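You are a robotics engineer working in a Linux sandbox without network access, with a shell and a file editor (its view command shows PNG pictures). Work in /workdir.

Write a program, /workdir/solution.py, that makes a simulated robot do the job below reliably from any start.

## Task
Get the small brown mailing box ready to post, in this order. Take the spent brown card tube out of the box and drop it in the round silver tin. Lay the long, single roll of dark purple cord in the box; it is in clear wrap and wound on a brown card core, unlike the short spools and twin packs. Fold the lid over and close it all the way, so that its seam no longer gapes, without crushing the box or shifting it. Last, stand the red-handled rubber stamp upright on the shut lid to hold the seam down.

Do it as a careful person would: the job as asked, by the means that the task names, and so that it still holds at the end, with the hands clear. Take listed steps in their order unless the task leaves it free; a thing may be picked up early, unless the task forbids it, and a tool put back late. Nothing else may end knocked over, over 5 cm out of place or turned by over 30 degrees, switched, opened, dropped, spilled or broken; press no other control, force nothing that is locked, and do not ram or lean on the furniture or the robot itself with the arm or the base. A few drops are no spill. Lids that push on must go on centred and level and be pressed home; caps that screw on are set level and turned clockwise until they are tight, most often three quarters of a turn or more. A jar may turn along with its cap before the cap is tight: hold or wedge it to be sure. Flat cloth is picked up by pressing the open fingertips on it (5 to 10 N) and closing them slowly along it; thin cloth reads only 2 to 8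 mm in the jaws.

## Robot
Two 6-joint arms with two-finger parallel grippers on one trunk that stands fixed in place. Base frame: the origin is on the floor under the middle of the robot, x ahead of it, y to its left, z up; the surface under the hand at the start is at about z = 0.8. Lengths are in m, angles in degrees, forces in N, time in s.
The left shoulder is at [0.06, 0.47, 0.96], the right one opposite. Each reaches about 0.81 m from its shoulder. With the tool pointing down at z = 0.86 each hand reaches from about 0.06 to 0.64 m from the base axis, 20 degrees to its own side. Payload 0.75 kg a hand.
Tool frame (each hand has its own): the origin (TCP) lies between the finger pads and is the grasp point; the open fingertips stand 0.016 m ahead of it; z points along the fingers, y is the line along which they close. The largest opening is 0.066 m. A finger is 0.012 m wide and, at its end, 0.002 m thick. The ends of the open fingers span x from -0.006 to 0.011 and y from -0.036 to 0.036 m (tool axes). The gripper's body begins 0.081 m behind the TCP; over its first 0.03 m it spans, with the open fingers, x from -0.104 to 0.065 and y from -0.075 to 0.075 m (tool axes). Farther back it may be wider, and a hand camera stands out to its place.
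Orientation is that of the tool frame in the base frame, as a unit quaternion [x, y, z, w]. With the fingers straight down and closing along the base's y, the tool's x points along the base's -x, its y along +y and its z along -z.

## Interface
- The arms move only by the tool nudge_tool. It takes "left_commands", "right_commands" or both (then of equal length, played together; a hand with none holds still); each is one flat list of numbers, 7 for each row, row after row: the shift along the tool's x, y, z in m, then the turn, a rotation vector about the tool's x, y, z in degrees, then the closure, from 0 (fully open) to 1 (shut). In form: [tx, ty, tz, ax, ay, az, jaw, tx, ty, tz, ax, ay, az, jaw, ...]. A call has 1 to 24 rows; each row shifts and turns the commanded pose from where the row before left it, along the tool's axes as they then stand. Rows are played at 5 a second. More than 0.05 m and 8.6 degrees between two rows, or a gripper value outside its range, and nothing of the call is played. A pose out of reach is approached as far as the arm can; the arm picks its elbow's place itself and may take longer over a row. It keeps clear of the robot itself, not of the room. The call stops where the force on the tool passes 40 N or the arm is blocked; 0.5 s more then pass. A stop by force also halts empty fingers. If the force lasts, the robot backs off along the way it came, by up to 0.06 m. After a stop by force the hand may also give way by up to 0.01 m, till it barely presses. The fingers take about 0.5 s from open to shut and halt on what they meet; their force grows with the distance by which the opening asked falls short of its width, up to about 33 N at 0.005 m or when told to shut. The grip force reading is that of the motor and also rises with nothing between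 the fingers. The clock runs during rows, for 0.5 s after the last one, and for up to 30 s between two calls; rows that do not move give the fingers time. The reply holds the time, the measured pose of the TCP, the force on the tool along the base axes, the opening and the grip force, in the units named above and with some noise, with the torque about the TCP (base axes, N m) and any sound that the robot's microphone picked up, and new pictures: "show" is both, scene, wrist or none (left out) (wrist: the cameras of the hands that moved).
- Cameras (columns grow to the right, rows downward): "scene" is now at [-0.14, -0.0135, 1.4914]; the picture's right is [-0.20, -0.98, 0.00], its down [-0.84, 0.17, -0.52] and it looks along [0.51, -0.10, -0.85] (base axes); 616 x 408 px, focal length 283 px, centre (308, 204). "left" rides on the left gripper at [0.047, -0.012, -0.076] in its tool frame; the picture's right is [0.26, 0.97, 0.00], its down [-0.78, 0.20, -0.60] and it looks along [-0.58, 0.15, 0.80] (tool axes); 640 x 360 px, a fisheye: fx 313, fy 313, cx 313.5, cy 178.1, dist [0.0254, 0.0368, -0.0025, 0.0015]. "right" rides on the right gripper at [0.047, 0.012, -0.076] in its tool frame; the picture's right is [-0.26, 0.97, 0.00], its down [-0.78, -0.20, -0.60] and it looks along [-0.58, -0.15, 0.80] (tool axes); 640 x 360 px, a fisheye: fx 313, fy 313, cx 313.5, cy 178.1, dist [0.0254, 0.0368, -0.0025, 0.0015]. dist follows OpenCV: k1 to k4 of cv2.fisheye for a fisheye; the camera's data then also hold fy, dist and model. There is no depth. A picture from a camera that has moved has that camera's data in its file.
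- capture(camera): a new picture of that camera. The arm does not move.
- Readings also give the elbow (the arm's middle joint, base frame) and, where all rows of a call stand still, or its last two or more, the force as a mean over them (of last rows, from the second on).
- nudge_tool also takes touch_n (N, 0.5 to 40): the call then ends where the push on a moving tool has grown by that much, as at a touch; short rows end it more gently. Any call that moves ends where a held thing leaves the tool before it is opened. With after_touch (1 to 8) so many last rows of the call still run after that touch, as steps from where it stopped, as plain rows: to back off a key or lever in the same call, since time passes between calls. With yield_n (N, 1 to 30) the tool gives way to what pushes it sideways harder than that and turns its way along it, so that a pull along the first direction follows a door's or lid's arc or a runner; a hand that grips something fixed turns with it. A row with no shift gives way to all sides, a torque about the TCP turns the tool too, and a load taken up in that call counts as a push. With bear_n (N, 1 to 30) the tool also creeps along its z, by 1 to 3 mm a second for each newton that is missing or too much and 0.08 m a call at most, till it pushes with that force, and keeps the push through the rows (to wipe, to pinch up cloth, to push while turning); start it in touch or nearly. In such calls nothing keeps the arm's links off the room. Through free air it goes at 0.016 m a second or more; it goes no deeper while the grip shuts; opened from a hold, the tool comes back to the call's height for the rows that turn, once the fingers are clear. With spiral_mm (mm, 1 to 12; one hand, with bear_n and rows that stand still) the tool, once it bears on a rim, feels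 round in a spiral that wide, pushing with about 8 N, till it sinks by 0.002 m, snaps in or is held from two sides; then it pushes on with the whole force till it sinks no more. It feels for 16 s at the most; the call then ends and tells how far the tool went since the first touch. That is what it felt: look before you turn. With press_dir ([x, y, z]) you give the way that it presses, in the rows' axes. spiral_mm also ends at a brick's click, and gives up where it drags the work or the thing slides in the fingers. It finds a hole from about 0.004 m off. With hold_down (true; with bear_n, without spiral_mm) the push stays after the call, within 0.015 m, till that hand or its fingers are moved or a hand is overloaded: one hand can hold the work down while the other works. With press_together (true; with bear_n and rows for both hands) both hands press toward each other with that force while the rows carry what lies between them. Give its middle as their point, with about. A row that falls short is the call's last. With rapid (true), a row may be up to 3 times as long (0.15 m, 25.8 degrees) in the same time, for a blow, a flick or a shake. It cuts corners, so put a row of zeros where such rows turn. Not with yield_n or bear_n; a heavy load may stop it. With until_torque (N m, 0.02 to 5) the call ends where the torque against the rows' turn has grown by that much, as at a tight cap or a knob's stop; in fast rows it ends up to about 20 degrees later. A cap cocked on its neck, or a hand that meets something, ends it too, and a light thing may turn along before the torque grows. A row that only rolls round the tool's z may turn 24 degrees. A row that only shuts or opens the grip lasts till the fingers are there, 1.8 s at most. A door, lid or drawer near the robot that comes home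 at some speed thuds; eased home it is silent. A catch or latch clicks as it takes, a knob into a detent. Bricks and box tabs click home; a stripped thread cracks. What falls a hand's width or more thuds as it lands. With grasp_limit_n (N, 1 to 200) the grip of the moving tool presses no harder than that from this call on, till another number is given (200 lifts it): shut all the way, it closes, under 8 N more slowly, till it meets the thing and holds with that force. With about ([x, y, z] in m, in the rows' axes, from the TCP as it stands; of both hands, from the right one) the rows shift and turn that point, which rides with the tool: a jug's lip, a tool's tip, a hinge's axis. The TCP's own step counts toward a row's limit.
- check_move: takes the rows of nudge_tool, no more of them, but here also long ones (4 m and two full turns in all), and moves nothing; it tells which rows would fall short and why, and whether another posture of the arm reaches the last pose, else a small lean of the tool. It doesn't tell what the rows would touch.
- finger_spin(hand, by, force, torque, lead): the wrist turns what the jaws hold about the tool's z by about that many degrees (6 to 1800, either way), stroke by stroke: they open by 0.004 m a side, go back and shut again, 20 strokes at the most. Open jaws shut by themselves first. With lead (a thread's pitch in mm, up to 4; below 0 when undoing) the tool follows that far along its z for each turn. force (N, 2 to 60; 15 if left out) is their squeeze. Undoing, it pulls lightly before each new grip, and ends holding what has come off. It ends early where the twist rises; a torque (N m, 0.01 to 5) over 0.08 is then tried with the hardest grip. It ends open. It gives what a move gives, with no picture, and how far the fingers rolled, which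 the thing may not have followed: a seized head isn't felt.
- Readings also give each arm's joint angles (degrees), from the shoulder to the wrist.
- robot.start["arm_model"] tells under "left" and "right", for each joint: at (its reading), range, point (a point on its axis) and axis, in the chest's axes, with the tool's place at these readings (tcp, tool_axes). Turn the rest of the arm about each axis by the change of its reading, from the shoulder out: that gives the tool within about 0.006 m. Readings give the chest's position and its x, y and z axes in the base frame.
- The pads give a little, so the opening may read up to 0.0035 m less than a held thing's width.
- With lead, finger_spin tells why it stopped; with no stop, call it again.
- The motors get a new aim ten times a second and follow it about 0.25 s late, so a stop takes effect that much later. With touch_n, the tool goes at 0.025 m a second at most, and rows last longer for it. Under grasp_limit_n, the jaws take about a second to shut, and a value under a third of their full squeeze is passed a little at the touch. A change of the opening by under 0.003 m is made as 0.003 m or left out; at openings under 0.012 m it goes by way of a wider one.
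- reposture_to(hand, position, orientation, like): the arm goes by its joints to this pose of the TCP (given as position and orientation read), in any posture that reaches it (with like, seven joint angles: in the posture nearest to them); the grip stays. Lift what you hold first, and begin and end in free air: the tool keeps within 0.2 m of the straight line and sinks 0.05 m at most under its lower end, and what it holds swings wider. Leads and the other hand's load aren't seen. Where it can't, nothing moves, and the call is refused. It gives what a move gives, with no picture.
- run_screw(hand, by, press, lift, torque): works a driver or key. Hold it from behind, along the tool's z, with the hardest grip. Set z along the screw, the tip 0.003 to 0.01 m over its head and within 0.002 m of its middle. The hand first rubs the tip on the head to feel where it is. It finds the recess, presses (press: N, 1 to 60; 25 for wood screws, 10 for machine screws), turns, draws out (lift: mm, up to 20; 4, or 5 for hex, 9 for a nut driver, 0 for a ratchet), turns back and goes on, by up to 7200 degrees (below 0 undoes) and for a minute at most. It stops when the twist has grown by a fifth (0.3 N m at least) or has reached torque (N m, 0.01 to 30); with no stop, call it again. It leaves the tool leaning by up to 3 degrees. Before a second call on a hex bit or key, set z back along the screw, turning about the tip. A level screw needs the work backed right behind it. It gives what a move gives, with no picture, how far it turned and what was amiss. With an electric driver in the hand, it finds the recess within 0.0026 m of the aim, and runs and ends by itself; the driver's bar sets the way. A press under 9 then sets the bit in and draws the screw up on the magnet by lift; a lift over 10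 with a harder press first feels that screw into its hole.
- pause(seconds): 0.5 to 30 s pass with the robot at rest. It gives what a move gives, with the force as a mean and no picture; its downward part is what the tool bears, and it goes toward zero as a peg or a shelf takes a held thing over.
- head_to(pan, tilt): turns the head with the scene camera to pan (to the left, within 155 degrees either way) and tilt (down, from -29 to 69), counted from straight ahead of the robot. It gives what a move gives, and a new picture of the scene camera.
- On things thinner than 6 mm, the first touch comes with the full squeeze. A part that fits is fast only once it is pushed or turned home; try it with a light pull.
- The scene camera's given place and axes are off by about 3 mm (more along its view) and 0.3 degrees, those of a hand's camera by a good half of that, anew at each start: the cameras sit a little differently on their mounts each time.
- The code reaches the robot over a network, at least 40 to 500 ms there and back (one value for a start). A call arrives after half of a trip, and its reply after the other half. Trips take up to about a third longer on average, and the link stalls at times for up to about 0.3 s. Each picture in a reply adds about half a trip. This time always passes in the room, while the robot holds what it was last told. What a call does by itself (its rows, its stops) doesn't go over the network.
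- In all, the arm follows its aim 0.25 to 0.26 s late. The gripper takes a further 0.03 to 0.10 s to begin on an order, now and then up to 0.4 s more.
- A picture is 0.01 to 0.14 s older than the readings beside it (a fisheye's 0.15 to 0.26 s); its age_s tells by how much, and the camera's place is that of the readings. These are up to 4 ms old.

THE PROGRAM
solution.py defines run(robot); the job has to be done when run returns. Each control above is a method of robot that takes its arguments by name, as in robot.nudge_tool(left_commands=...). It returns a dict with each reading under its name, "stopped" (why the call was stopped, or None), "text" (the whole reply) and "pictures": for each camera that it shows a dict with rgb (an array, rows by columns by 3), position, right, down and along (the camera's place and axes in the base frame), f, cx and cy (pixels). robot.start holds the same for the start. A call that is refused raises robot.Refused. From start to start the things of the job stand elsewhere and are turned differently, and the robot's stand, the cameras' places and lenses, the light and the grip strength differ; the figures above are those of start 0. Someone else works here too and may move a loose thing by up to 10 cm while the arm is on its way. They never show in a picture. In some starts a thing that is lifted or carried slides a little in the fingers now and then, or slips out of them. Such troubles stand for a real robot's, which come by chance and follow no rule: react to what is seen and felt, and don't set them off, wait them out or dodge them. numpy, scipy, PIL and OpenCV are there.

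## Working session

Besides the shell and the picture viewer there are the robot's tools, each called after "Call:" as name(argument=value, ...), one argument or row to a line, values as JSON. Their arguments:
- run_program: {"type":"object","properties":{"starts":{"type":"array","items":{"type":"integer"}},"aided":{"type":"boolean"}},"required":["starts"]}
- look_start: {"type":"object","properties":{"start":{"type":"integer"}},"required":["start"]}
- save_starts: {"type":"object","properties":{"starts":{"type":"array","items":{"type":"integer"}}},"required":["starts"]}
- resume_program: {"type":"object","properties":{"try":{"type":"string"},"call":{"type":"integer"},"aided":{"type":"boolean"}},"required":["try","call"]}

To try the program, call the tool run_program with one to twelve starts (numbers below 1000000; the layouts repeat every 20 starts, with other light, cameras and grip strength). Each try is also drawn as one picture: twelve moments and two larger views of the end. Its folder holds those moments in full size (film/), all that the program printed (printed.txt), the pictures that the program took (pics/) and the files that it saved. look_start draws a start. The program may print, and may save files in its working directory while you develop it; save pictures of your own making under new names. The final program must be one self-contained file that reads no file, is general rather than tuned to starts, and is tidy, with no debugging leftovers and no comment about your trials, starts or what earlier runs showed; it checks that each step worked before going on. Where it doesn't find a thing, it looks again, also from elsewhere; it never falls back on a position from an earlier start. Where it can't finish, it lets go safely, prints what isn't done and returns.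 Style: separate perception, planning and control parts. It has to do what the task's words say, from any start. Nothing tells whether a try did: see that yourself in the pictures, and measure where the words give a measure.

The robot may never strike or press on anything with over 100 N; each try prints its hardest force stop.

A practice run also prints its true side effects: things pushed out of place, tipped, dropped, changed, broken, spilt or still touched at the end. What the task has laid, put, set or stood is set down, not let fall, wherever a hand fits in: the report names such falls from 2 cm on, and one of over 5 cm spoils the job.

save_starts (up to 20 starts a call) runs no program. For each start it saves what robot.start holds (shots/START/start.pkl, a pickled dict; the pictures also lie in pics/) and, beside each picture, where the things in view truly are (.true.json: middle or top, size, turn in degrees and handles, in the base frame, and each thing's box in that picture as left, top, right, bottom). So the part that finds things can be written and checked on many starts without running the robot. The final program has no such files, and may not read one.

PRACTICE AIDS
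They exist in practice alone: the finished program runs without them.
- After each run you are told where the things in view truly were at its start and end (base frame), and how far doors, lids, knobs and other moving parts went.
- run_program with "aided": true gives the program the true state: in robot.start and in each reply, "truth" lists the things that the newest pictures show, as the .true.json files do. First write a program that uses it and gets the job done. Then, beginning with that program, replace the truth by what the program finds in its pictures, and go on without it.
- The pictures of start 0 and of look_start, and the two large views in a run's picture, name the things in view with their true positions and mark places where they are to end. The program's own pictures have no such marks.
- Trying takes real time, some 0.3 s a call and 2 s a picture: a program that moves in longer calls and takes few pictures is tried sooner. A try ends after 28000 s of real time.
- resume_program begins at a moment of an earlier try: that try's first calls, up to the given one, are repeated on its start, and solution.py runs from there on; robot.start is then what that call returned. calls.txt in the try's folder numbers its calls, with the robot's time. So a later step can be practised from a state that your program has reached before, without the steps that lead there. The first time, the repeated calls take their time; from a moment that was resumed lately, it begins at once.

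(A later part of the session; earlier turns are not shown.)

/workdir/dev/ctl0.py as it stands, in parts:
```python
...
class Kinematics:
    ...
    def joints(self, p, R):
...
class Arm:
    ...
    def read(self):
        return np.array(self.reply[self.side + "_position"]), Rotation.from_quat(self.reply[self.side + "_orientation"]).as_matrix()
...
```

View /workdir/dev/m.png

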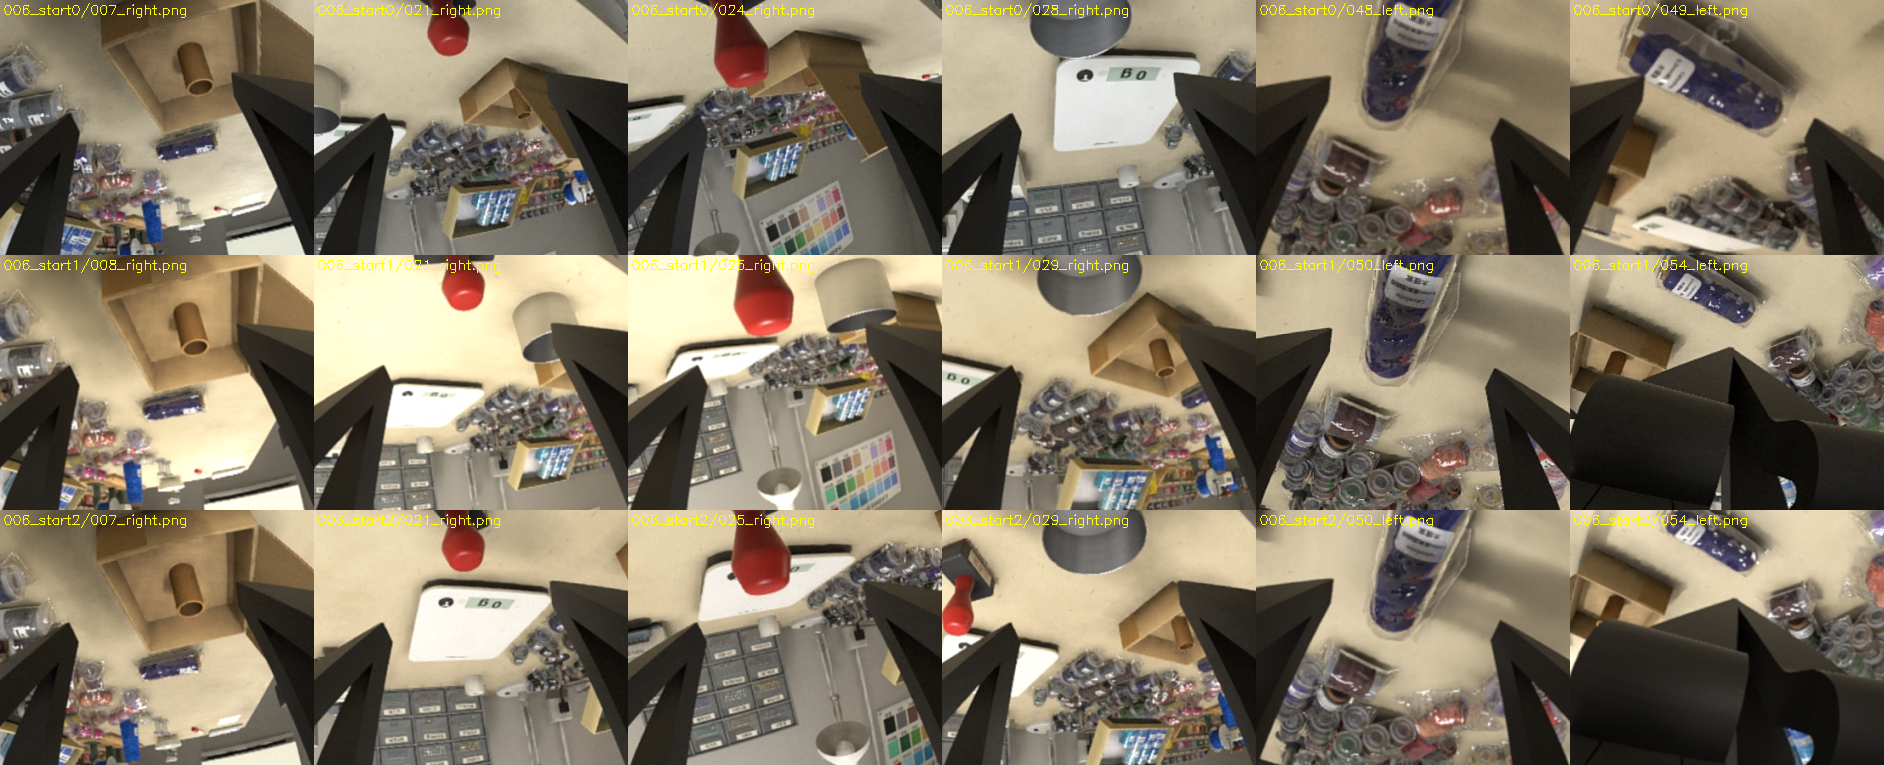

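```bash
cd /workdir; cat > src/00_head.py <<'E'
"""Pack a mailing box: card tube into the tin, cord roll into the box, lid shut, stamp on top.

Perception fits the outlines of the things' shapes to the pictures, which also gives the error
of each hand's pose readings. Planning picks poses and routes that are in reach and clear of the
things. Control plays them on the soft arms. The job ties these together and checks every step.
Lengths are in metres and angles in degrees; a pose is a pair (position, rotation matrix).
"""
import itertools
from collections import namedtuple

import cv2
import numpy as np
from scipy.optimize import least_squares
from scipy.spatial.transform import Rotation

# ======================================================================== geometry

TABLE = 0.8
UP = np.array([0.0, 0.0, 1.0])


def turn(axes, degrees):
    return Rotation.from_euler(axes, degrees, degrees=True).as_matrix()


def rotation(vector):
    return cv2.Rodrigues(np.radians(vector, dtype=float))[0]


def rotation_vector(matrix):
    return Rotation.from_matrix(matrix).as_rotvec(degrees=True)


def unit(vectors):
    return vectors / (np.linalg.norm(vectors, axis=-1, keepdims=True) + 1e-12)


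def attitude(yaw, lean=0.0, side=0.0):
    """Tool axes with the fingers down, then tipped ahead by lean and to the left by side."""
    return turn("ZYX", [yaw, -lean, side]) @ np.diag([-1.0, 1.0, -1.0])


def between(start, end, step, degrees):
    """Poses on the straight way to end, at most step and degrees apart; start is left out."""
    shift, twist = end[0] - start[0], rotation_vector(start[1].T @ end[1])
    count = int(max(1, np.ceil(np.linalg.norm(shift) / step), np.ceil(np.linalg.norm(twist) / degrees)))
    return [(start[0] + shift * k / count, start[1] @ rotation(twist * k / count)) for k in range(1, count + 1)]


def cuboid(xs, ys, zs):
    return np.array(list(itertools.product(xs, ys, zs)), float)


def lathe(profile, count=32):
    """Points of a body of revolution about z, from (radius, height) pairs."""
    angles = np.linspace(0, 2 * np.pi, count, endpoint=False)
    return np.array([[r * np.cos(a), r * np.sin(a), z] for r, z in profile for a in angles])


E
cat > src/10_things.py <<'E'
# ======================================================================== the things

# A tone is a weighted sum of the logarithms of red, green and blue. It is higher inside a part
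# than around it, by about 1 across a clear edge, whatever the exposure and the colour cast.
KRAFT = np.array([0.6, 0.0, -1.0]) / 0.3
DEEP_BROWN = np.array([0.75, 0.0, -1.0]) / 0.3
RED = np.array([1.0, -1.0, 0.0]) / 0.7
DARK = np.array([-1.0, -1.0, -1.0]) / 2.0
PURPLE = np.array([-0.5, -0.5, 1.0]) / 0.45
STEEL = np.array([-1.0, 0.0, 0.85]) / 0.25
SHADE = np.array([-1.0, -1.0, -1.0]) / 0.7

# A convex part: its corner points, its tone, and the thing's other parts that hide its outline.
Part = namedtuple("Part", "points tone hidden_by")


class Thing:
    """A known shape in a state (x, y, z, yaw, pitch); spread is how far off each number may be."""

    PARTS = ()

    def __init__(self, x, y, z=TABLE, yaw=0.0, pitch=0.0):
        self.state = np.array([x, y, z, yaw, pitch], float)
        self.spread = np.array([0.005, 0.005, 0.0, 0.0, 0.0])

    def pose(self, state=None):
        state = self.state if state is None else state
        return state[:3], rotation([0, 0, state[3]]) @ rotation([0, state[4], 0])

    def place(self, points, state=None):
        position, axes = self.pose(state)
        return position + np.asarray(points) @ axes.T

    def corners(self, state=None):
        return [self.place(part.points, state) for part in self.PARTS]


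class Box(Thing):
    """Its x runs from the hinge to the seam, and its pitch is the angle of the lid."""

    DEPTH, WIDTH, HEIGHT, FLOOR = 0.104, 0.14, 0.042, 0.004
    HINGE = np.array([-0.052, 0.0, 0.043])
    PARTS = (Part(cuboid((-0.052, 0.052), (-0.07, 0.07), (0, HEIGHT)), KRAFT, (1, 2)),
             Part(cuboid((0, 0.104), (-0.07, 0.07), (-0.001, 0.001)), KRAFT, (0, 2)),
             Part(cuboid((0.099, 0.1), (-0.061, 0.061), (-0.024, 0)), KRAFT, (0, 1)))

    def pose(self, state=None):
        state = self.state if state is None else state
        return state[:3], rotation([0, 0, state[3]])

    def on_lid(self, points, state=None):
        angle = (self.state if state is None else state)[4]
        return self.place(self.HINGE + np.asarray(points) @ rotation([0, -angle, 0]).T, state)

    def corners(self, state=None):
        body, lid, flap = (part.points for part in self.PARTS)
        return [self.place(body, state), self.on_lid(lid, state), self.on_lid(flap, state)]


class Tube(Thing):
    RADIUS, LENGTH = 0.0115, 0.042
    PARTS = (Part(lathe([(RADIUS, -LENGTH / 2), (RADIUS, LENGTH / 2)]), DEEP_BROWN, ()),)


class Tin(Thing):
    RADIUS, HEIGHT = 0.036, 0.05
    PARTS = (Part(lathe([(RADIUS - 0.001, HEIGHT)]), STEEL, ()),
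             Part(lathe([(RADIUS, 0), (RADIUS, HEIGHT)]), SHADE, ()))


class Roll(Thing):
    RADIUS, LENGTH = 0.015, 0.09
    PARTS = (Part(lathe([(RADIUS, -LENGTH / 2), (RADIUS, LENGTH / 2)]), PURPLE, ()),)


class Stamp(Thing):
    PARTS = (Part(lathe([(0.007, 0.045), (0.014, 0.066), (0.013, 0.072), (0.009, 0.078)]), RED, (1,)),
             Part(lathe([(0.008, 0.024), (0.007, 0.045)]), RED, (0,)),
             Part(cuboid((-0.015, 0.015), (-0.031, 0.031), (0.003, 0.024)), DARK, (0, 1)))


E
cat > src/20_see.py <<'E'
# ======================================================================== perception

FINGER = np.array([[-0.004, 0.0, 0.019], [0.008, 0.0, 0.019], [-0.004, 0.004, 0.019], [0.008, 0.004, 0.019],
                   [-0.02, 0.0, -0.06], [0.03, 0.0, -0.04], [-0.02, 0.03, -0.06], [0.03, 0.03, -0.04]])


def finger_corners(width):
    """The corners of both fingers in the tool frame."""
    return [(FINGER + [0, width / 2, 0]) * [1, sign, 1] for sign in (1, -1)]


class View:
    """A picture and its camera.

    The camera's error (a rotation vector about the pivot, then a shift) is what has to be added
    to its given pose; spread tells how far off that error may be.
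    """

    def __init__(self, picture):
        self.colour = cv2.GaussianBlur(picture["rgb"].astype(np.float32), (0, 0), 0.7)
        self.logs = np.log(self.colour + 8)
        self.axes = Rotation.from_matrix(np.array([picture[k] for k in ("right", "down", "along")]).T).as_matrix()
        self.position = self.pivot = np.array(picture["position"], float)
        self.focal, self.centre = picture["f"], np.array([picture["cx"], picture["cy"]]) - 0.5
        self.fisheye = picture.get("dist")
        self.error, self.spread = np.zeros(6), np.zeros(6)
        self.open = np.zeros(self.logs.shape[:2], np.uint8)
        self.open[3:-3, 3:-3] = 1

    def camera(self, error=None):
        error = self.error if error is None else error
        twist = rotation(error[:3])
        return self.pivot + twist @ (self.position - self.pivot) + error[3:], twist @ self.axes

    def project(self, points, error=None):
        position, axes = self.camera(error)
        local = (points - position) @ axes
        if self.fisheye is None:
            return self.centre + self.focal * local[..., :2] / local[..., 2:]
        radius = np.linalg.norm(local[..., :2], axis=-1, keepdims=True) + 1e-12
        angle = np.arctan2(radius, local[..., 2:])
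        bend = 1 + sum(k * np.minimum(angle, 1.5) ** (2 * i + 2) for i, k in enumerate(self.fisheye))
        return self.centre + self.focal * angle * bend * local[..., :2] / radius

    def mask_fingers(self, tool, width):
        given = np.zeros(6)
        for corners in finger_corners(width):
            points = tool[0] + corners @ tool[1].T
            for a, b, c in itertools.combinations(points, 3):
                rim = np.concatenate([np.linspace(p, q, 6) for p, q in ((a, b), (b, c), (c, a))])
                pixels = np.round(self.project(rim, given)).astype(np.int32)
                cv2.fillPoly(self.open, [pixels], 0)
                cv2.polylines(self.open, [pixels], True, 0, 14)

    def sample(self, image, pixels, border=cv2.BORDER_REPLICATE):
        """The image's values at an array of pixel places."""
        flat = pixels.reshape(-1, pixels.shape[-2], 2).astype(np.float32)
        return cv2.remap(image, flat, None, cv2.INTER_LINEAR, borderMode=border).reshape(
            pixels.shape[:-1] + image.shape[2:])

    def sees(self, pixels):
        return self.sample(self.open, pixels, cv2.BORDER_CONSTANT) > 0


class Outline:
    """Points along a thing's outline in a view, each tied to two corners of its shape."""

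    def __init__(self, view, thing, spacing=3.0):
        self.thing = thing
        eye = view.camera()[0]
        corners = thing.corners()
        ahead = unit(unit(np.concatenate(corners) - eye).mean(0))
        across = unit(np.cross(ahead, view.axes[:, 1]))
        frame = np.array([across, np.cross(ahead, across), ahead]).T

        def flatten(points):
            local = (points - eye) @ frame
            return local[:, :2] / np.maximum(local[:, 2:], 1e-3) * view.focal

        flats = [flatten(points) for points in corners]
        hulls = [cv2.convexHull(flat.astype(np.float32), returnPoints=False).ravel() for flat in flats]
        first, second, share, parts, offset = [], [], [], [], 0
        for index, (part, points, hull) in enumerate(zip(thing.PARTS, corners, hulls)):
            a, b = hull, np.roll(hull, -1)
            pixels = view.project(points)
            ends = np.r_[0, np.cumsum(np.linalg.norm(pixels[b] - pixels[a], axis=1) + 1e-6)]
            places = np.arange(0.5, ends[-1] / spacing) * spacing
            edge = np.searchsorted(ends, places) - 1
            a, b, along = a[edge], b[edge], (places - ends[edge]) / np.diff(ends)[edge]
            flat = flatten(points[a] + along[:, None] * (points[b] - points[a]))
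            shown = np.ones(len(a), bool)
            for other in part.hidden_by:
                ring = flats[other][hulls[other]].astype(np.float32)
                shown &= [cv2.pointPolygonTest(ring, (float(x), float(y)), True) < -1 for x, y in flat]
            first += list(offset + a[shown])
            second += list(offset + b[shown])
            share += list(along[shown])
            parts += [index] * shown.sum()
            offset += len(points)
        self.first, self.second, self.share = np.array(first), np.array(second), np.array(share)[:, None]
        self.parts = np.array(parts)
        self.tones = np.array([part.tone for part in thing.PARTS])[self.parts]
        self.pixels = view.project(self.points())
        tangents = unit(view.project(self.points(slide=0.01)) - self.pixels)
        self.normals = tangents[:, ::-1] * [1, -1]

    def points(self, state=None, slide=0.0):
        corners = np.concatenate(self.thing.corners(state))
        return corners[self.first] + (self.share + slide) * (corners[self.second] - corners[self.first])

    def steps(self, view, shifts, gap):
        """The fall of the tone across the outline, for each shift of it in the picture."""
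        pixels = self.pixels + shifts[:, None]
        inner, outer = pixels - gap * self.normals, pixels + gap * self.normals
        falls = ((view.sample(view.logs, inner) - view.sample(view.logs, outer)) * self.tones).sum(-1)
        return np.clip(falls, -0.3, 1) * (view.sees(inner) & view.sees(outer))

    def find_edges(self, view, reach):
        """For each point: how far out along its normal the picture has the edge, and how clearly."""
        offsets = np.arange(-reach - 3, reach + 3.01, 0.5)
        pixels = self.pixels[:, None] + offsets[:, None] * self.normals[:, None]
        tone = np.einsum("nkc,nc->nk", view.sample(view.logs, pixels), self.tones)
        shown = view.sees(pixels)
        falls = ((tone[:, :-6] - tone[:, 6:]) * (shown[:, :-6] & shown[:, 6:]))[:, 3:-3]
        best = (np.sqrt(falls.clip(0)) * np.exp(-0.5 * (offsets[6:-6] / (reach + 1)) ** 2)).argmax(1)
        rows = np.arange(len(best))[:, None]
        colour = view.sample(view.colour, pixels)[rows, best[:, None] + np.arange(2, 11)]
        slopes = np.einsum("nkc,nc->nk", np.diff(colour, axis=1), colour[:, -1] - colour[:, 0]).clip(0) ** 2
        middle = (slopes * np.arange(-1.75, 2, 0.5)).sum(1) / (slopes.sum(1) + 1e-9)
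        return offsets[best + 6] + middle, falls[rows[:, 0], best].clip(0, 1)


def adjust(view, matches, priors, softness):
    """Move the things and the camera so that the outlines meet their targets in the picture."""
    owners = [(view.error, view.spread)] + [(m[0].thing.state, m[0].thing.spread) for m in matches]
    spreads = np.concatenate([spread for _, spread in owners])
    free = spreads > 0
    cuts = np.cumsum([len(spread) for _, spread in owners])[:-1]

    def unpack(numbers):
        values = priors.copy()
        values[free] += numbers * spreads[free]
        return np.split(values, cuts)

    def misfit(numbers):
        error, *states = unpack(numbers)
        gaps = [weights * np.arcsinh(((view.project(outline.points(state), error) - targets)
                                      * outline.normals).sum(1) / softness) * softness
                for (outline, targets, weights), state in zip(matches, states)]
        return np.concatenate(gaps + [numbers])

    now = (np.concatenate([value for value, _ in owners]) - priors)[free] / spreads[free]
    for (value, _), new in zip(owners, unpack(least_squares(misfit, now, max_nfev=12).x)):
        value[:] = new


E
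cat > dev/lib.py <<'E'
import glob
def load(*names):
    src=''.join(open(f).read() for f in sorted(glob.glob('/workdir/src/*.py')) if not names or f.split('/')[-1][:2] in names)
    g={}; exec(compile(src,'solution_src','exec'),g); return g
E
cat > dev/t1.py <<'E'
import sys,pickle; sys.path.insert(0,'dev')
from lib import load; globals().update(load('00','10','20'))
def hview(s,h):
    v=View(s['pictures'][h]); tool=(np.array(s[h+'_position']),Rotation.from_quat(s[h+'_orientation']).as_matrix())
    v.pivot=tool[0]; v.tool=tool; v.mask_fingers(tool,s[h+'_width']); return v
if __name__=='__main__':
    log=pickle.load(open('runs/006_start1/log.pkl','rb'))
    ims=[]
    S=[(s,h) for s in log for h in('left','right') if h in s['pictures']]
    for s,h in [S[0],S[1],S[-2],S[-1]]:
        v=hview(s,h); im=s['pictures'][h]['rgb'][...,::-1].copy(); c,_=cv2.findContours(v.open,cv2.RETR_LIST,cv2.CHAIN_APPROX_NONE); cv2.drawContours(im,c,-1,(0,255,0)); ims.append(im); print(s[h+'_width'])
    cv2.imwrite('dev/m.png',np.vstack([np.hstack(ims[:2]),np.hstack(ims[2:])]))
E
python3 dev/t1.py
```

```text
0.066
0.066
0.0329
0.0
```

View /workdir/dev/m.png

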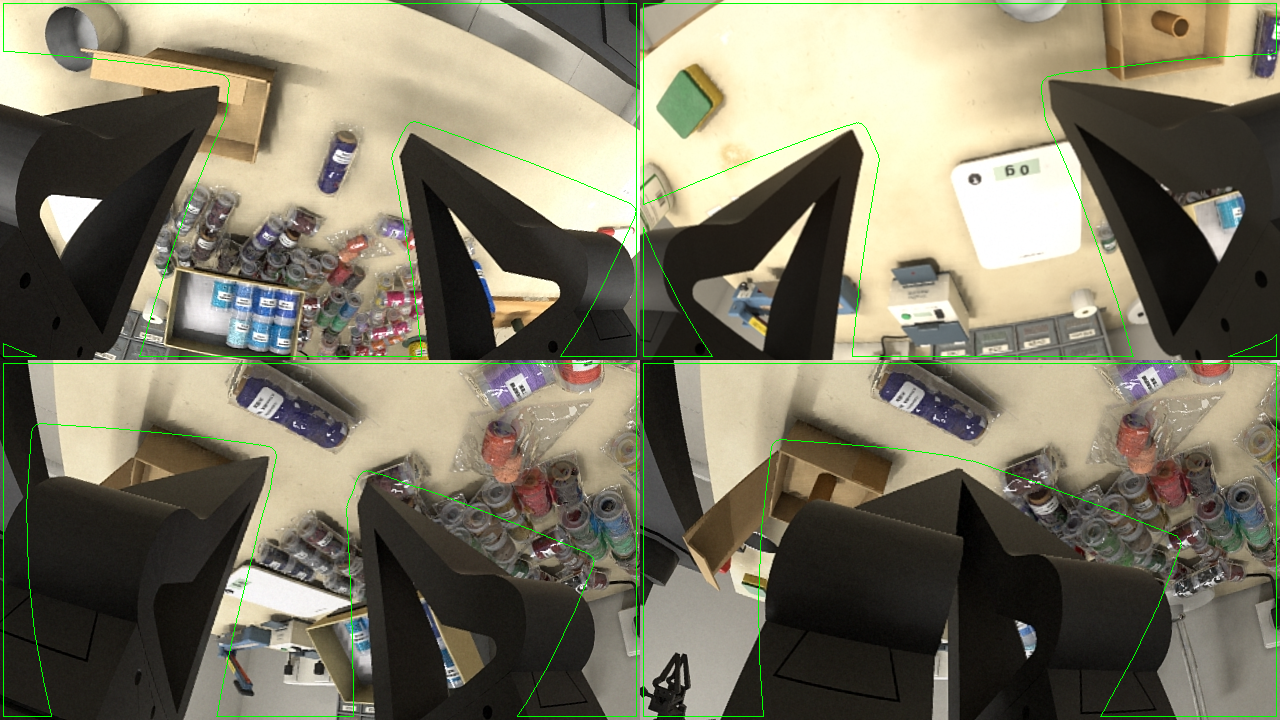

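```bash
cd /workdir; cat > dev/t2.py <<'E'
import sys,pickle; sys.path.insert(0,'dev')
from t1 import *
from scipy.optimize import minimize
data=[]
for r in (0,1,2,5):
    log=pickle.load(open(f'runs/006_start{r}/log.pkl','rb'))
    S=[(s,h) for s in log for h in('left','right') if h in s['pictures']]
    for s,h in [S[0],S[1],S[-2],S[-1]]:
        g=cv2.GaussianBlur(s['pictures'][h]['rgb'],(0,0),1).astype(int); m=((g.max(2)<85)&(g.max(2)-g.min(2)<18)).astype(np.uint8)
        m=cv2.morphologyEx(m,cv2.MORPH_OPEN,np.ones((5,5)))
        n,l,st,_=cv2.connectedComponentsWithStats(m); m=np.isin(l,[i for i in range(1,n) if st[i,4]>15000]).astype(np.uint8)
        c,_=cv2.findContours(np.pad(m,1,mode='edge'),cv2.RETR_EXTERNAL,cv2.CHAIN_APPROX_NONE); m=cv2.drawContours(np.pad(m,1),c,-1,1,-1)[1:-1,1:-1]
        data.append((hview(s,h),s[h+'_width'],m>0,s['pictures'][h]['rgb']))
def pieces(x):
    x=x/1000
    blade=np.array([[x[0],0,x[2]],[x[1],0,x[2]],[x[0],.002,x[2]],[x[1],.002,x[2]],[x[3],0,-.06],[x[4],0,-.04],[x[3],x[5],-.06],[x[4],x[5],-.04]])
    root=cuboid((x[6],x[7]),(0,x[8]),(-.08,x[9]))
    return blade,root
def mask(v,w,x):
    m=np.zeros((360,640),np.uint8)
    for P in pieces(x):
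        for sg in(1,-1):
            p=v.tool[0]+((P+[0,w/2,0])*[1,sg,1])@v.tool[1].T
            e=np.array([np.linspace(a,b,5) for a,b in itertools.combinations(p,2)]).reshape(-1,3)
            cv2.fillConvexPoly(m,cv2.convexHull(np.round(v.project(e)).astype(np.int32)),1)
    return m>0
def cost(x): 
    c=0
    for v,w,m,_ in data: k=mask(v,w,x); c+=(k&~m).sum()+2*(m&~k)[60:].sum()
    return c/len(data)
x=np.array([-3,7,18,-15,24,25,-10,30,28,-45.])
best=cost(x)
for st in (3,2,1,1,.5):
  for rep in range(2):
    for i in range(10):
        for d in(st,-st):
            y=x.copy();y[i]+=d;c=cost(y)
            if c<best: best,x=c,y
print(x,best)
ims=[]
for v,w,m,rgb in data[4:8]:
    im=rgb[...,::-1].copy(); c,_=cv2.findContours(mask(v,w,x).astype(np.uint8),cv2.RETR_LIST,cv2.CHAIN_APPROX_NONE); cv2.drawContours(im,c,-1,(0,255,0)); ims.append(im)
cv2.imwrite('dev/m.png',np.vstack([np.hstack(ims[:2]),np.hstack(ims[2:])]))
E
time python3 dev/t2.py
```

```text
[ -1.5   6.   17.  -12.   22.   21.   -6.   27.5  23.  -46.5] 14436.0625
real	0m5.089s
user	0m5.053s
sys	0m0.198s
```

View /workdir/dev/m.png

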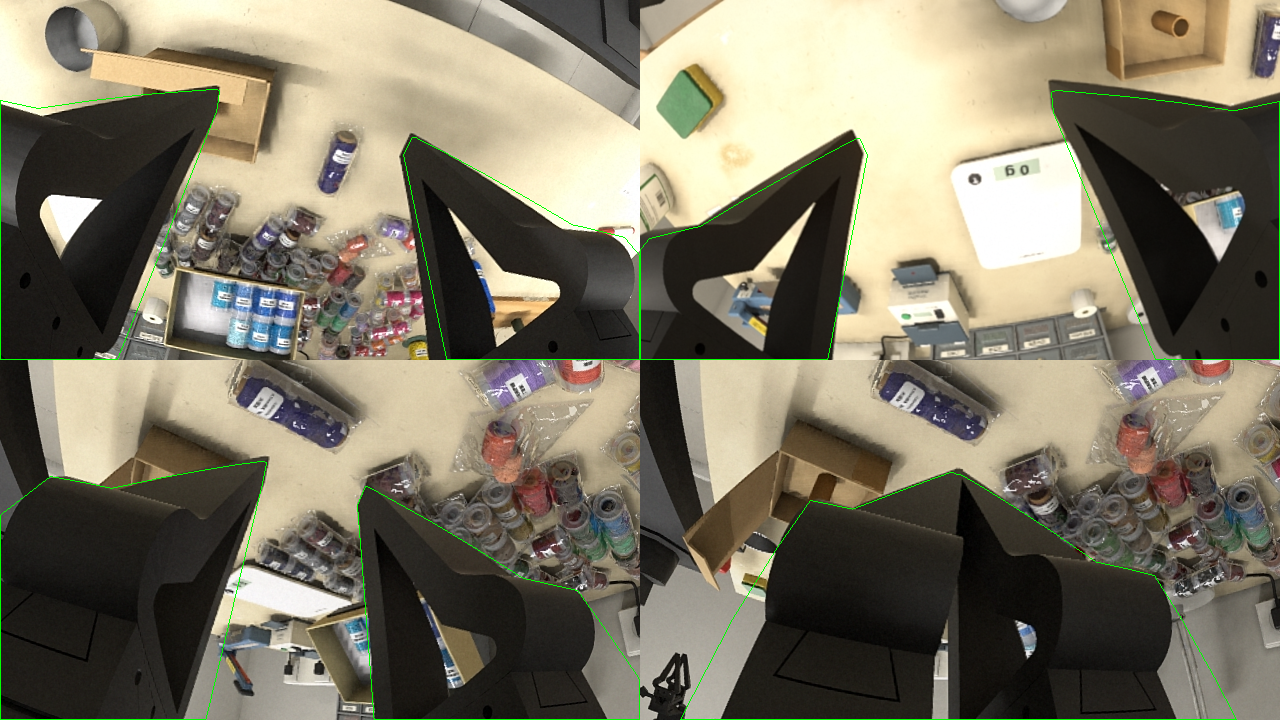

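```bash
cd /workdir; python3 - <<'E'
s=open('src/20_see.py').read()
a=s.index('FINGER = '); b=s.index('class View')
s=s[:a]+'''BLADE = np.array([[x, y, z] for x, thick, z in ((-0.002, 0.002, 0.018), (0.007, 0.002, 0.018),
                                                (-0.012, 0.022, -0.06), (0.023, 0.022, -0.04)) for y in (0, thick)])
ROOT = cuboid((-0.006, 0.028), (0, 0.023), (-0.08, -0.046))


def finger_points(width, count=5):
    """Points all over each convex piece of the two fingers, in the tool frame."""
    pieces = [np.concatenate([np.linspace(a, b, count) for a, b in itertools.combinations(corners, 2)])
              for corners in (BLADE, ROOT)]
    return [(piece + [0, width / 2, 0]) * [1, sign, 1] for piece in pieces for sign in (1, -1)]


'''+s[b:]
a=s.index('    def mask_fingers'); b=s.index('    def sample')
s=s[:a]+'''    def mask_fingers(self, tool, width):
        for points in finger_points(width):
            pixels = self.project(tool[0] + points @ tool[1].T, np.zeros(6))
            hull = cv2.convexHull(np.round(pixels).astype(np.int32))
            cv2.fillConvexPoly(self.open, hull, 0)
            cv2.polylines(self.open, [hull], True, 0, 18)

'''+s[b:]
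s+='''def grid(reach, step):
    """Offsets on a square grid, up to reach from its middle."""
    line = np.arange(-(reach // step), reach // step + 1) * step
    points = np.array(list(itertools.product(line, line)), float)
    return points[np.linalg.norm(points, axis=1) <= reach + step / 2]


def priors_of(view, things):
    return np.concatenate([view.error] + [thing.state for thing in things])


def slide_onto(view, thing, reach, priors):
    """Slide the thing's outline to where the picture shows it best; returns how well it does there."""
    outline = Outline(view, thing, 6.0)
    step = max(1.0, reach / 12)
    shifts = grid(reach, step)
    scores = outline.steps(view, shifts, 1 + step).mean(1)
    targets = outline.pixels + shifts[scores.argmax()]
    adjust(view, [(outline, targets, np.full(len(targets), 0.3))], priors, 10.0)
    return scores.max()


def refine(view, things, priors, reaches=(8, 5, 3, 2)):
    """Fit the things' outlines to the edges near them; returns the share of each that has an edge."""
    for reach in reaches:
        matches = []
        for thing in things:
            outline = Outline(view, thing)
            offsets, clearness = outline.find_edges(view, reach)
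            weights = 2.5 * clearness * (clearness > 0.15) / np.sqrt(max(clearness.sum(), 20) / 20)
            matches.append((outline, outline.pixels + offsets[:, None] * outline.normals, weights))
        adjust(view, matches, priors, reach / 4)
    return [support(view, thing) for thing in things]


def support(view, thing):
    outline = Outline(view, thing)
    shown = view.sees(outline.pixels)
    offsets, clearness = outline.find_edges(view, 2)
    return ((clearness > 0.25) & (abs(offsets) < 1.5) & shown).sum() / max(shown.sum(), 0.35 * len(shown))


'''
s=s.replace("""        gaps = [weights * np.arcsinh(((view.project(outline.points(state), error) - targets)
                                      * outline.normals).sum(1) / softness) * softness
""","""        gaps = [weights * softened(((view.project(outline.points(state), error) - targets)
                                    * outline.normals).sum(1), softness)
""").replace('def adjust(','''def softened(gaps, softness):
    """Residuals whose squares add up to the Cauchy loss, so that stray edges count for little."""
    return np.sign(gaps) * softness * np.sqrt(np.log1p((gaps / softness) ** 2))


def adjust(''')
open('src/20_see.py','w').write(s)
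E
cat > dev/t3.py <<'E'
import sys,pickle,time; sys.path.insert(0,'dev')
from t1 import *
from ctl0 import Kinematics
np.set_printoptions(suppress=True,linewidth=200)
def truths(s):
    T={t['name']:t for t in s['truth'] if 'size' in t and 'centre' in t}; o={}
    l=[t for t in s['truth'] if t['name']=='mailing box lid'][0]
    c=T['kraft mailing box']['centre']; o['box']=Box(c[0],c[1],.8,T['kraft mailing box']['yaw']-90,l['now'])
    o['tube']=Tube(*T['spent card core']['centre']); o['tin']=Tin(*T['scrap tin']['centre'][:2])
    t=T['rubber stamp']; o['stamp']=Stamp(*t['centre'][:2],.8,t['yaw']+90)
    t=T['wrapped purple cone']; o['roll']=Roll(*t['centre'],t['yaw']+90,90)
    for t in o.values(): t.spread[:]=0
    return o
def draw(v,things,rgb,z=2):
    im=cv2.resize(rgb[...,::-1],None,fx=z,fy=z,interpolation=cv2.INTER_CUBIC)
    for t in things:
        o=Outline(v,t,4); sh=v.sees(o.pixels)
        for q,s_ in zip(o.pixels,sh): cv2.circle(im,tuple(np.round(((q+.5)*z-.5)*4).astype(int)),3,(0,255,0) if s_ else (0,0,255),-1,cv2.LINE_AA,2)
    return im
def calib(v,things):
    best=None
    for roll in range(-8,9,4):
        v.error=np.r_[v.tool[1][:,2]*roll,0,0,0]; v.spread=np.array([3,3,3,.005,.005,.005]); pr=priors_of(v,things[:1])
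        sc=slide_onto(v,things[0],36,pr)
        if best is None or sc>best[0]: best=(sc,v.error.copy())
    v.error=best[1]; pr=priors_of(v,things); pr[:6]=0; v.spread=np.array([4,4,4,.01,.01,.01])
    refine(v,things[:1],pr[:11],(10,8,5)); return refine(v,things,pr)
if __name__=='__main__':
  ims=[]
  for run in sys.argv[1:]:
    log=pickle.load(open(run+'/log.pkl','rb')); T=truths(log[0]); c=T['box'].state
    for h in('right','left'):
        K=Kinematics(log[0],h); rows=[]
        V=[s for s in log[1:] if h in s['pictures'] and abs(s[h+'_position'][1]-c[1])<.135 and s[h+'_position'][2]>.905 and s[h+'_position'][0]>.38][:9]
        for s in V:
            v=hview(s,h); t0=time.time(); q=calib(v,[T['box'],T['tube']]); 
            rows.append((K.joints(*v.tool),v.tool,v.error.copy(),q,time.time()-t0)); ims.append(draw(v,T.values(),s['pictures'][h]['rgb']))
        A=[];b=[]
        good=[r for r in rows if min(r[3])>.6]
        for q,(tcp,Rt),x,*_ in good:
            A.append(np.array([np.r_[Rotation.from_matrix(K.pose(q+e)[1]@Rt.T).as_rotvec(degrees=True),K.pose(q+e)[0]-tcp] for e in np.eye(6)*.01]).T/.01); b.append(x)
        w=np.tile([2,2,2,500,500,500],len(good)); A=np.vstack(A); b=np.concatenate(b)
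        o=np.linalg.lstsq(A*w[:,None],b*w,rcond=None)[0]; r=(b-A@o).reshape(-1,6)
        print(run,h,len(good),len(rows),'offsets',o.round(1),'rms',r[:,:3].std(0).round(2),(1e3*np.sqrt((r[:,3:]**2).mean(0))).round(1))
        if run in sys.argv[1:3]:
          for q,_,x,sup,dt in rows: print('   ',q.round(0),'rot',x[:3].round(1),'tcp',(x[3:]*1e3).round(1),np.round(sup,2),round(dt,1))
  pickle.dump(ims,open('dev/D.pkl','wb'))
E
python3 dev/t3.py runs/006_start{0,1,2,5}
```

```text
runs/006_start0 right 9 9 offsets [ 0.7 -2.2  2.1 -1.  -2.5  6.5] rms [0.54 0.35 0.39] [2.2 4.5 3.5]
    [ 39. -59.  71.  17.  66. -56.] rot [ 0.2 -0.6 -5.9] tcp [-4.9  2.3  7.5] [0.99 0.91] 0.2
    [ 38. -57.  80.  30.  52. -68.] rot [-0.   0.5 -6. ] tcp [-3.1 -1.   5.5] [0.9  0.93] 0.2
    [ 31. -59.  92.  57.  47. -96.] rot [-1.2  2.3 -5.7] tcp [-2.7 -5.1  1.6] [0.94 0.96] 0.2
    [ 33. -52.  68.  31.  72. -92.] rot [-1.3  0.5 -5.9] tcp [-1.2 -1.   5.1] [0.71 0.94] 0.2
    [ 39. -63.  83.  20.  57. -31.] rot [ 0.7  0.1 -5.2] tcp [-3.3  1.3  6.1] [0.96 0.96] 0.2
    [ 37. -53.  57.  20.  78. -28.] rot [ 1.  -0.4 -6.5] tcp [-5.6 -8.7 16.8] [0.61 0.93] 0.2
    [  34.  -52.   66.   32.   66. -113.] rot [-0.4  0.7 -5.5] tcp [-0.7 -0.3  4.7] [0.76 0.94] 0.2
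    [ 39. -50.  53.  29.  77.  16.] rot [-1.6  1.6 -5.7] tcp [1.9 9.4 5.6] [0.77 0.87] 0.2
    [ 38. -57.  80.  30.  52. -68.] rot [-0.2  0.5 -6. ] tcp [-3.5 -0.8  5.6] [0.93 0.91] 0.2
runs/006_start0 left 8 9 offsets [-0.5  0.1 -1.1  1.9  2.1 -4.7] rms [0.97 0.5  0.64] [2.7 3.7 4.9]
    [-39. -59.  71. -17.  66.  56.] rot [2.7 0.9 3.5] tcp [-5.2  1.1  4.7] [0.93 0.93] 0.2
    [-38. -57.  80. -30.  52.  68.] rot [2.1 2.1 2.4] tcp [-4.   0.5  1.7] [0.92 0.95] 0.2
    [-31. -59.  92. -56.  47.  96.] rot [1.2 3.2 1. ] tcp [-4.8 -2.   0.4] [0.92 0.88] 0.2
    [-33. -52.  68. -32.  72.  92.] rot [3.1 2.1 2.3] tcp [-3.1  2.   3.7] [0.53 0.94] 0.2
    [-39. -63.  83. -20.  57.  32.] rot [2.  1.5 2.5] tcp [-3.6  0.4  2.4] [0.92 0.86] 0.2
    [-37. -52.  57. -20.  78.  28.] rot [2.3 1.7 2.5] tcp [-0.4  8.6 11.8] [0.62 0.88] 0.2
    [-34. -52.  67. -32.  65. 113.] rot [0.  1.6 2.1] tcp [-5.1  2.5 -7.4] [0.76 0.71] 0.2
    [-40. -50.  53. -29.  77. -15.] rot [4.1 2.9 1. ] tcp [ 3.2 -5.7  4.9] [0.76 0.87] 0.2
    [-37. -57.  80. -30.  53.  68.] rot [1.9 2.2 2.2] tcp [-3.8  0.4  0.7] [0.86 0.93] 0.2
runs/006_start1 right 9 9 offsets [ 0.3 -0.2 -0.7 -1.1  0.7  1.6] rms [0.52 0.32 0.37] [1.9 3.3 4. ]
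    [ 39. -59.  71.  17.  66. -57.] rot [-0.7 -0.2 -0.5] tcp [-0.2  1.6  5.5] [0.99 0.91] 0.1
    [ 38. -57.  80.  30.  52. -68.] rot [-0.9 -0.1 -0.3] tcp [-0.6  1.7  4.3] [0.91 0.91] 0.2
    [ 31. -59.  92.  56.  46. -96.] rot [-0.5  0.5 -0.3] tcp [-0.6  0.9  2.4] [0.92 0.95] 0.2
    [ 33. -52.  68.  31.  72. -92.] rot [-1.2 -0.1 -0.5] tcp [-1.2  0.4  5.5] [0.66 0.94] 0.2
    [ 39. -63.  83.  20.  57. -32.] rot [-0.5  0.1  0.1] tcp [1.4 0.5 4.3] [0.97 0.94] 0.2
    [ 37. -53.  57.  20.  78. -28.] rot [-0.3 -0.5 -0.9] tcp [-1.1 -7.4 14.1] [0.7  0.93] 0.2
    [  34.  -52.   66.   32.   65. -112.] rot [ 0.2 -0.4 -0.7] tcp [-3.8  1.2 -2. ] [0.79 0.71] 0.2
    [ 40. -50.  53.  29.  77.  15.] rot [-1.9  0.5 -0.1] tcp [3.6 6.  4.3] [0.7  0.85] 0.2
    [ 38. -57.  80.  30.  52. -68.] rot [-0.4  0.2 -0.1] tcp [0.2 1.4 2.3] [0.92 0.9 ] 0.2
runs/006_start1 left 9 9 offsets [ 0.2 -1.2  0.6  0.5  0.3 -0.9] rms [0.82 0.52 0.48] [2.  2.9 5. ]
    [-39. -59.  72. -17.  66.  56.] rot [ 0.6 -0.2  1.2] tcp [-2.2  3.5  7.4] [0.89 0.93] 0.2
    [-38. -57.  80. -30.  52.  68.] rot [0.4 0.1 1. ] tcp [-1.9  4.3  5.1] [0.91 0.93] 0.2
    [-31. -59.  92. -57.  47.  97.] rot [0.1 0.3 0.4] tcp [-1.2  4.3  2. ] [0.98 0.91] 0.2
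    [-33. -51.  67. -31.  72.  92.] rot [0.  0.1 1. ] tcp [-0.   4.5  3.7] [0.69 0.9 ] 0.2
    [-39. -63.  83. -20.  57.  32.] rot [ 0.7 -0.4  0.8] tcp [-3.2  2.7  6.5] [0.93 0.92] 0.2
    [-36. -53.  57. -20.  78.  28.] rot [ 0.5 -0.8  0.8] tcp [-2.6 10.6 17.3] [0.68 0.92] 0.2
    [-34. -52.  66. -31.  65. 112.] rot [-1.7 -0.5  0.9] tcp [-2.6  5.4 -2.6] [0.77 0.72] 0.2
    [-39. -49.  53. -29.  77. -15.] rot [ 1.5  1.2 -0.5] tcp [ 4.3 -1.4  8.3] [0.82 0.87] 0.2
    [-37. -57.  80. -30.  52.  68.] rot [0.4 0.  0.9] tcp [-1.7  4.2  4.9] [0.92 0.95] 0.2
runs/006_start2 right 9 9 offsets [ 0.2 -0.1 -0.6 -1.2  1.1  1.5] rms [0.54 0.32 0.31] [1.6 3.2 4.2]
runs/006_start2 left 8 9 offsets [-0.1 -1.  -0.2  0.3  0.2 -3.9] rms [0.4  0.62 0.77] [3.4 3.5 3.4]
runs/006_start5 right 8 8 offsets [ 1.8 -1.4  1.5 -3.6 -2.5 -1. ] rms [0.36 0.34 0.14] [1.8 3.8 4.3]
runs/006_start5 left 8 9 offsets [ 0.2 -0.3 -0.3  0.5  0.8 -1.2] rms [1.02 0.5  0.47] [1.8 1.9 3.3]
```

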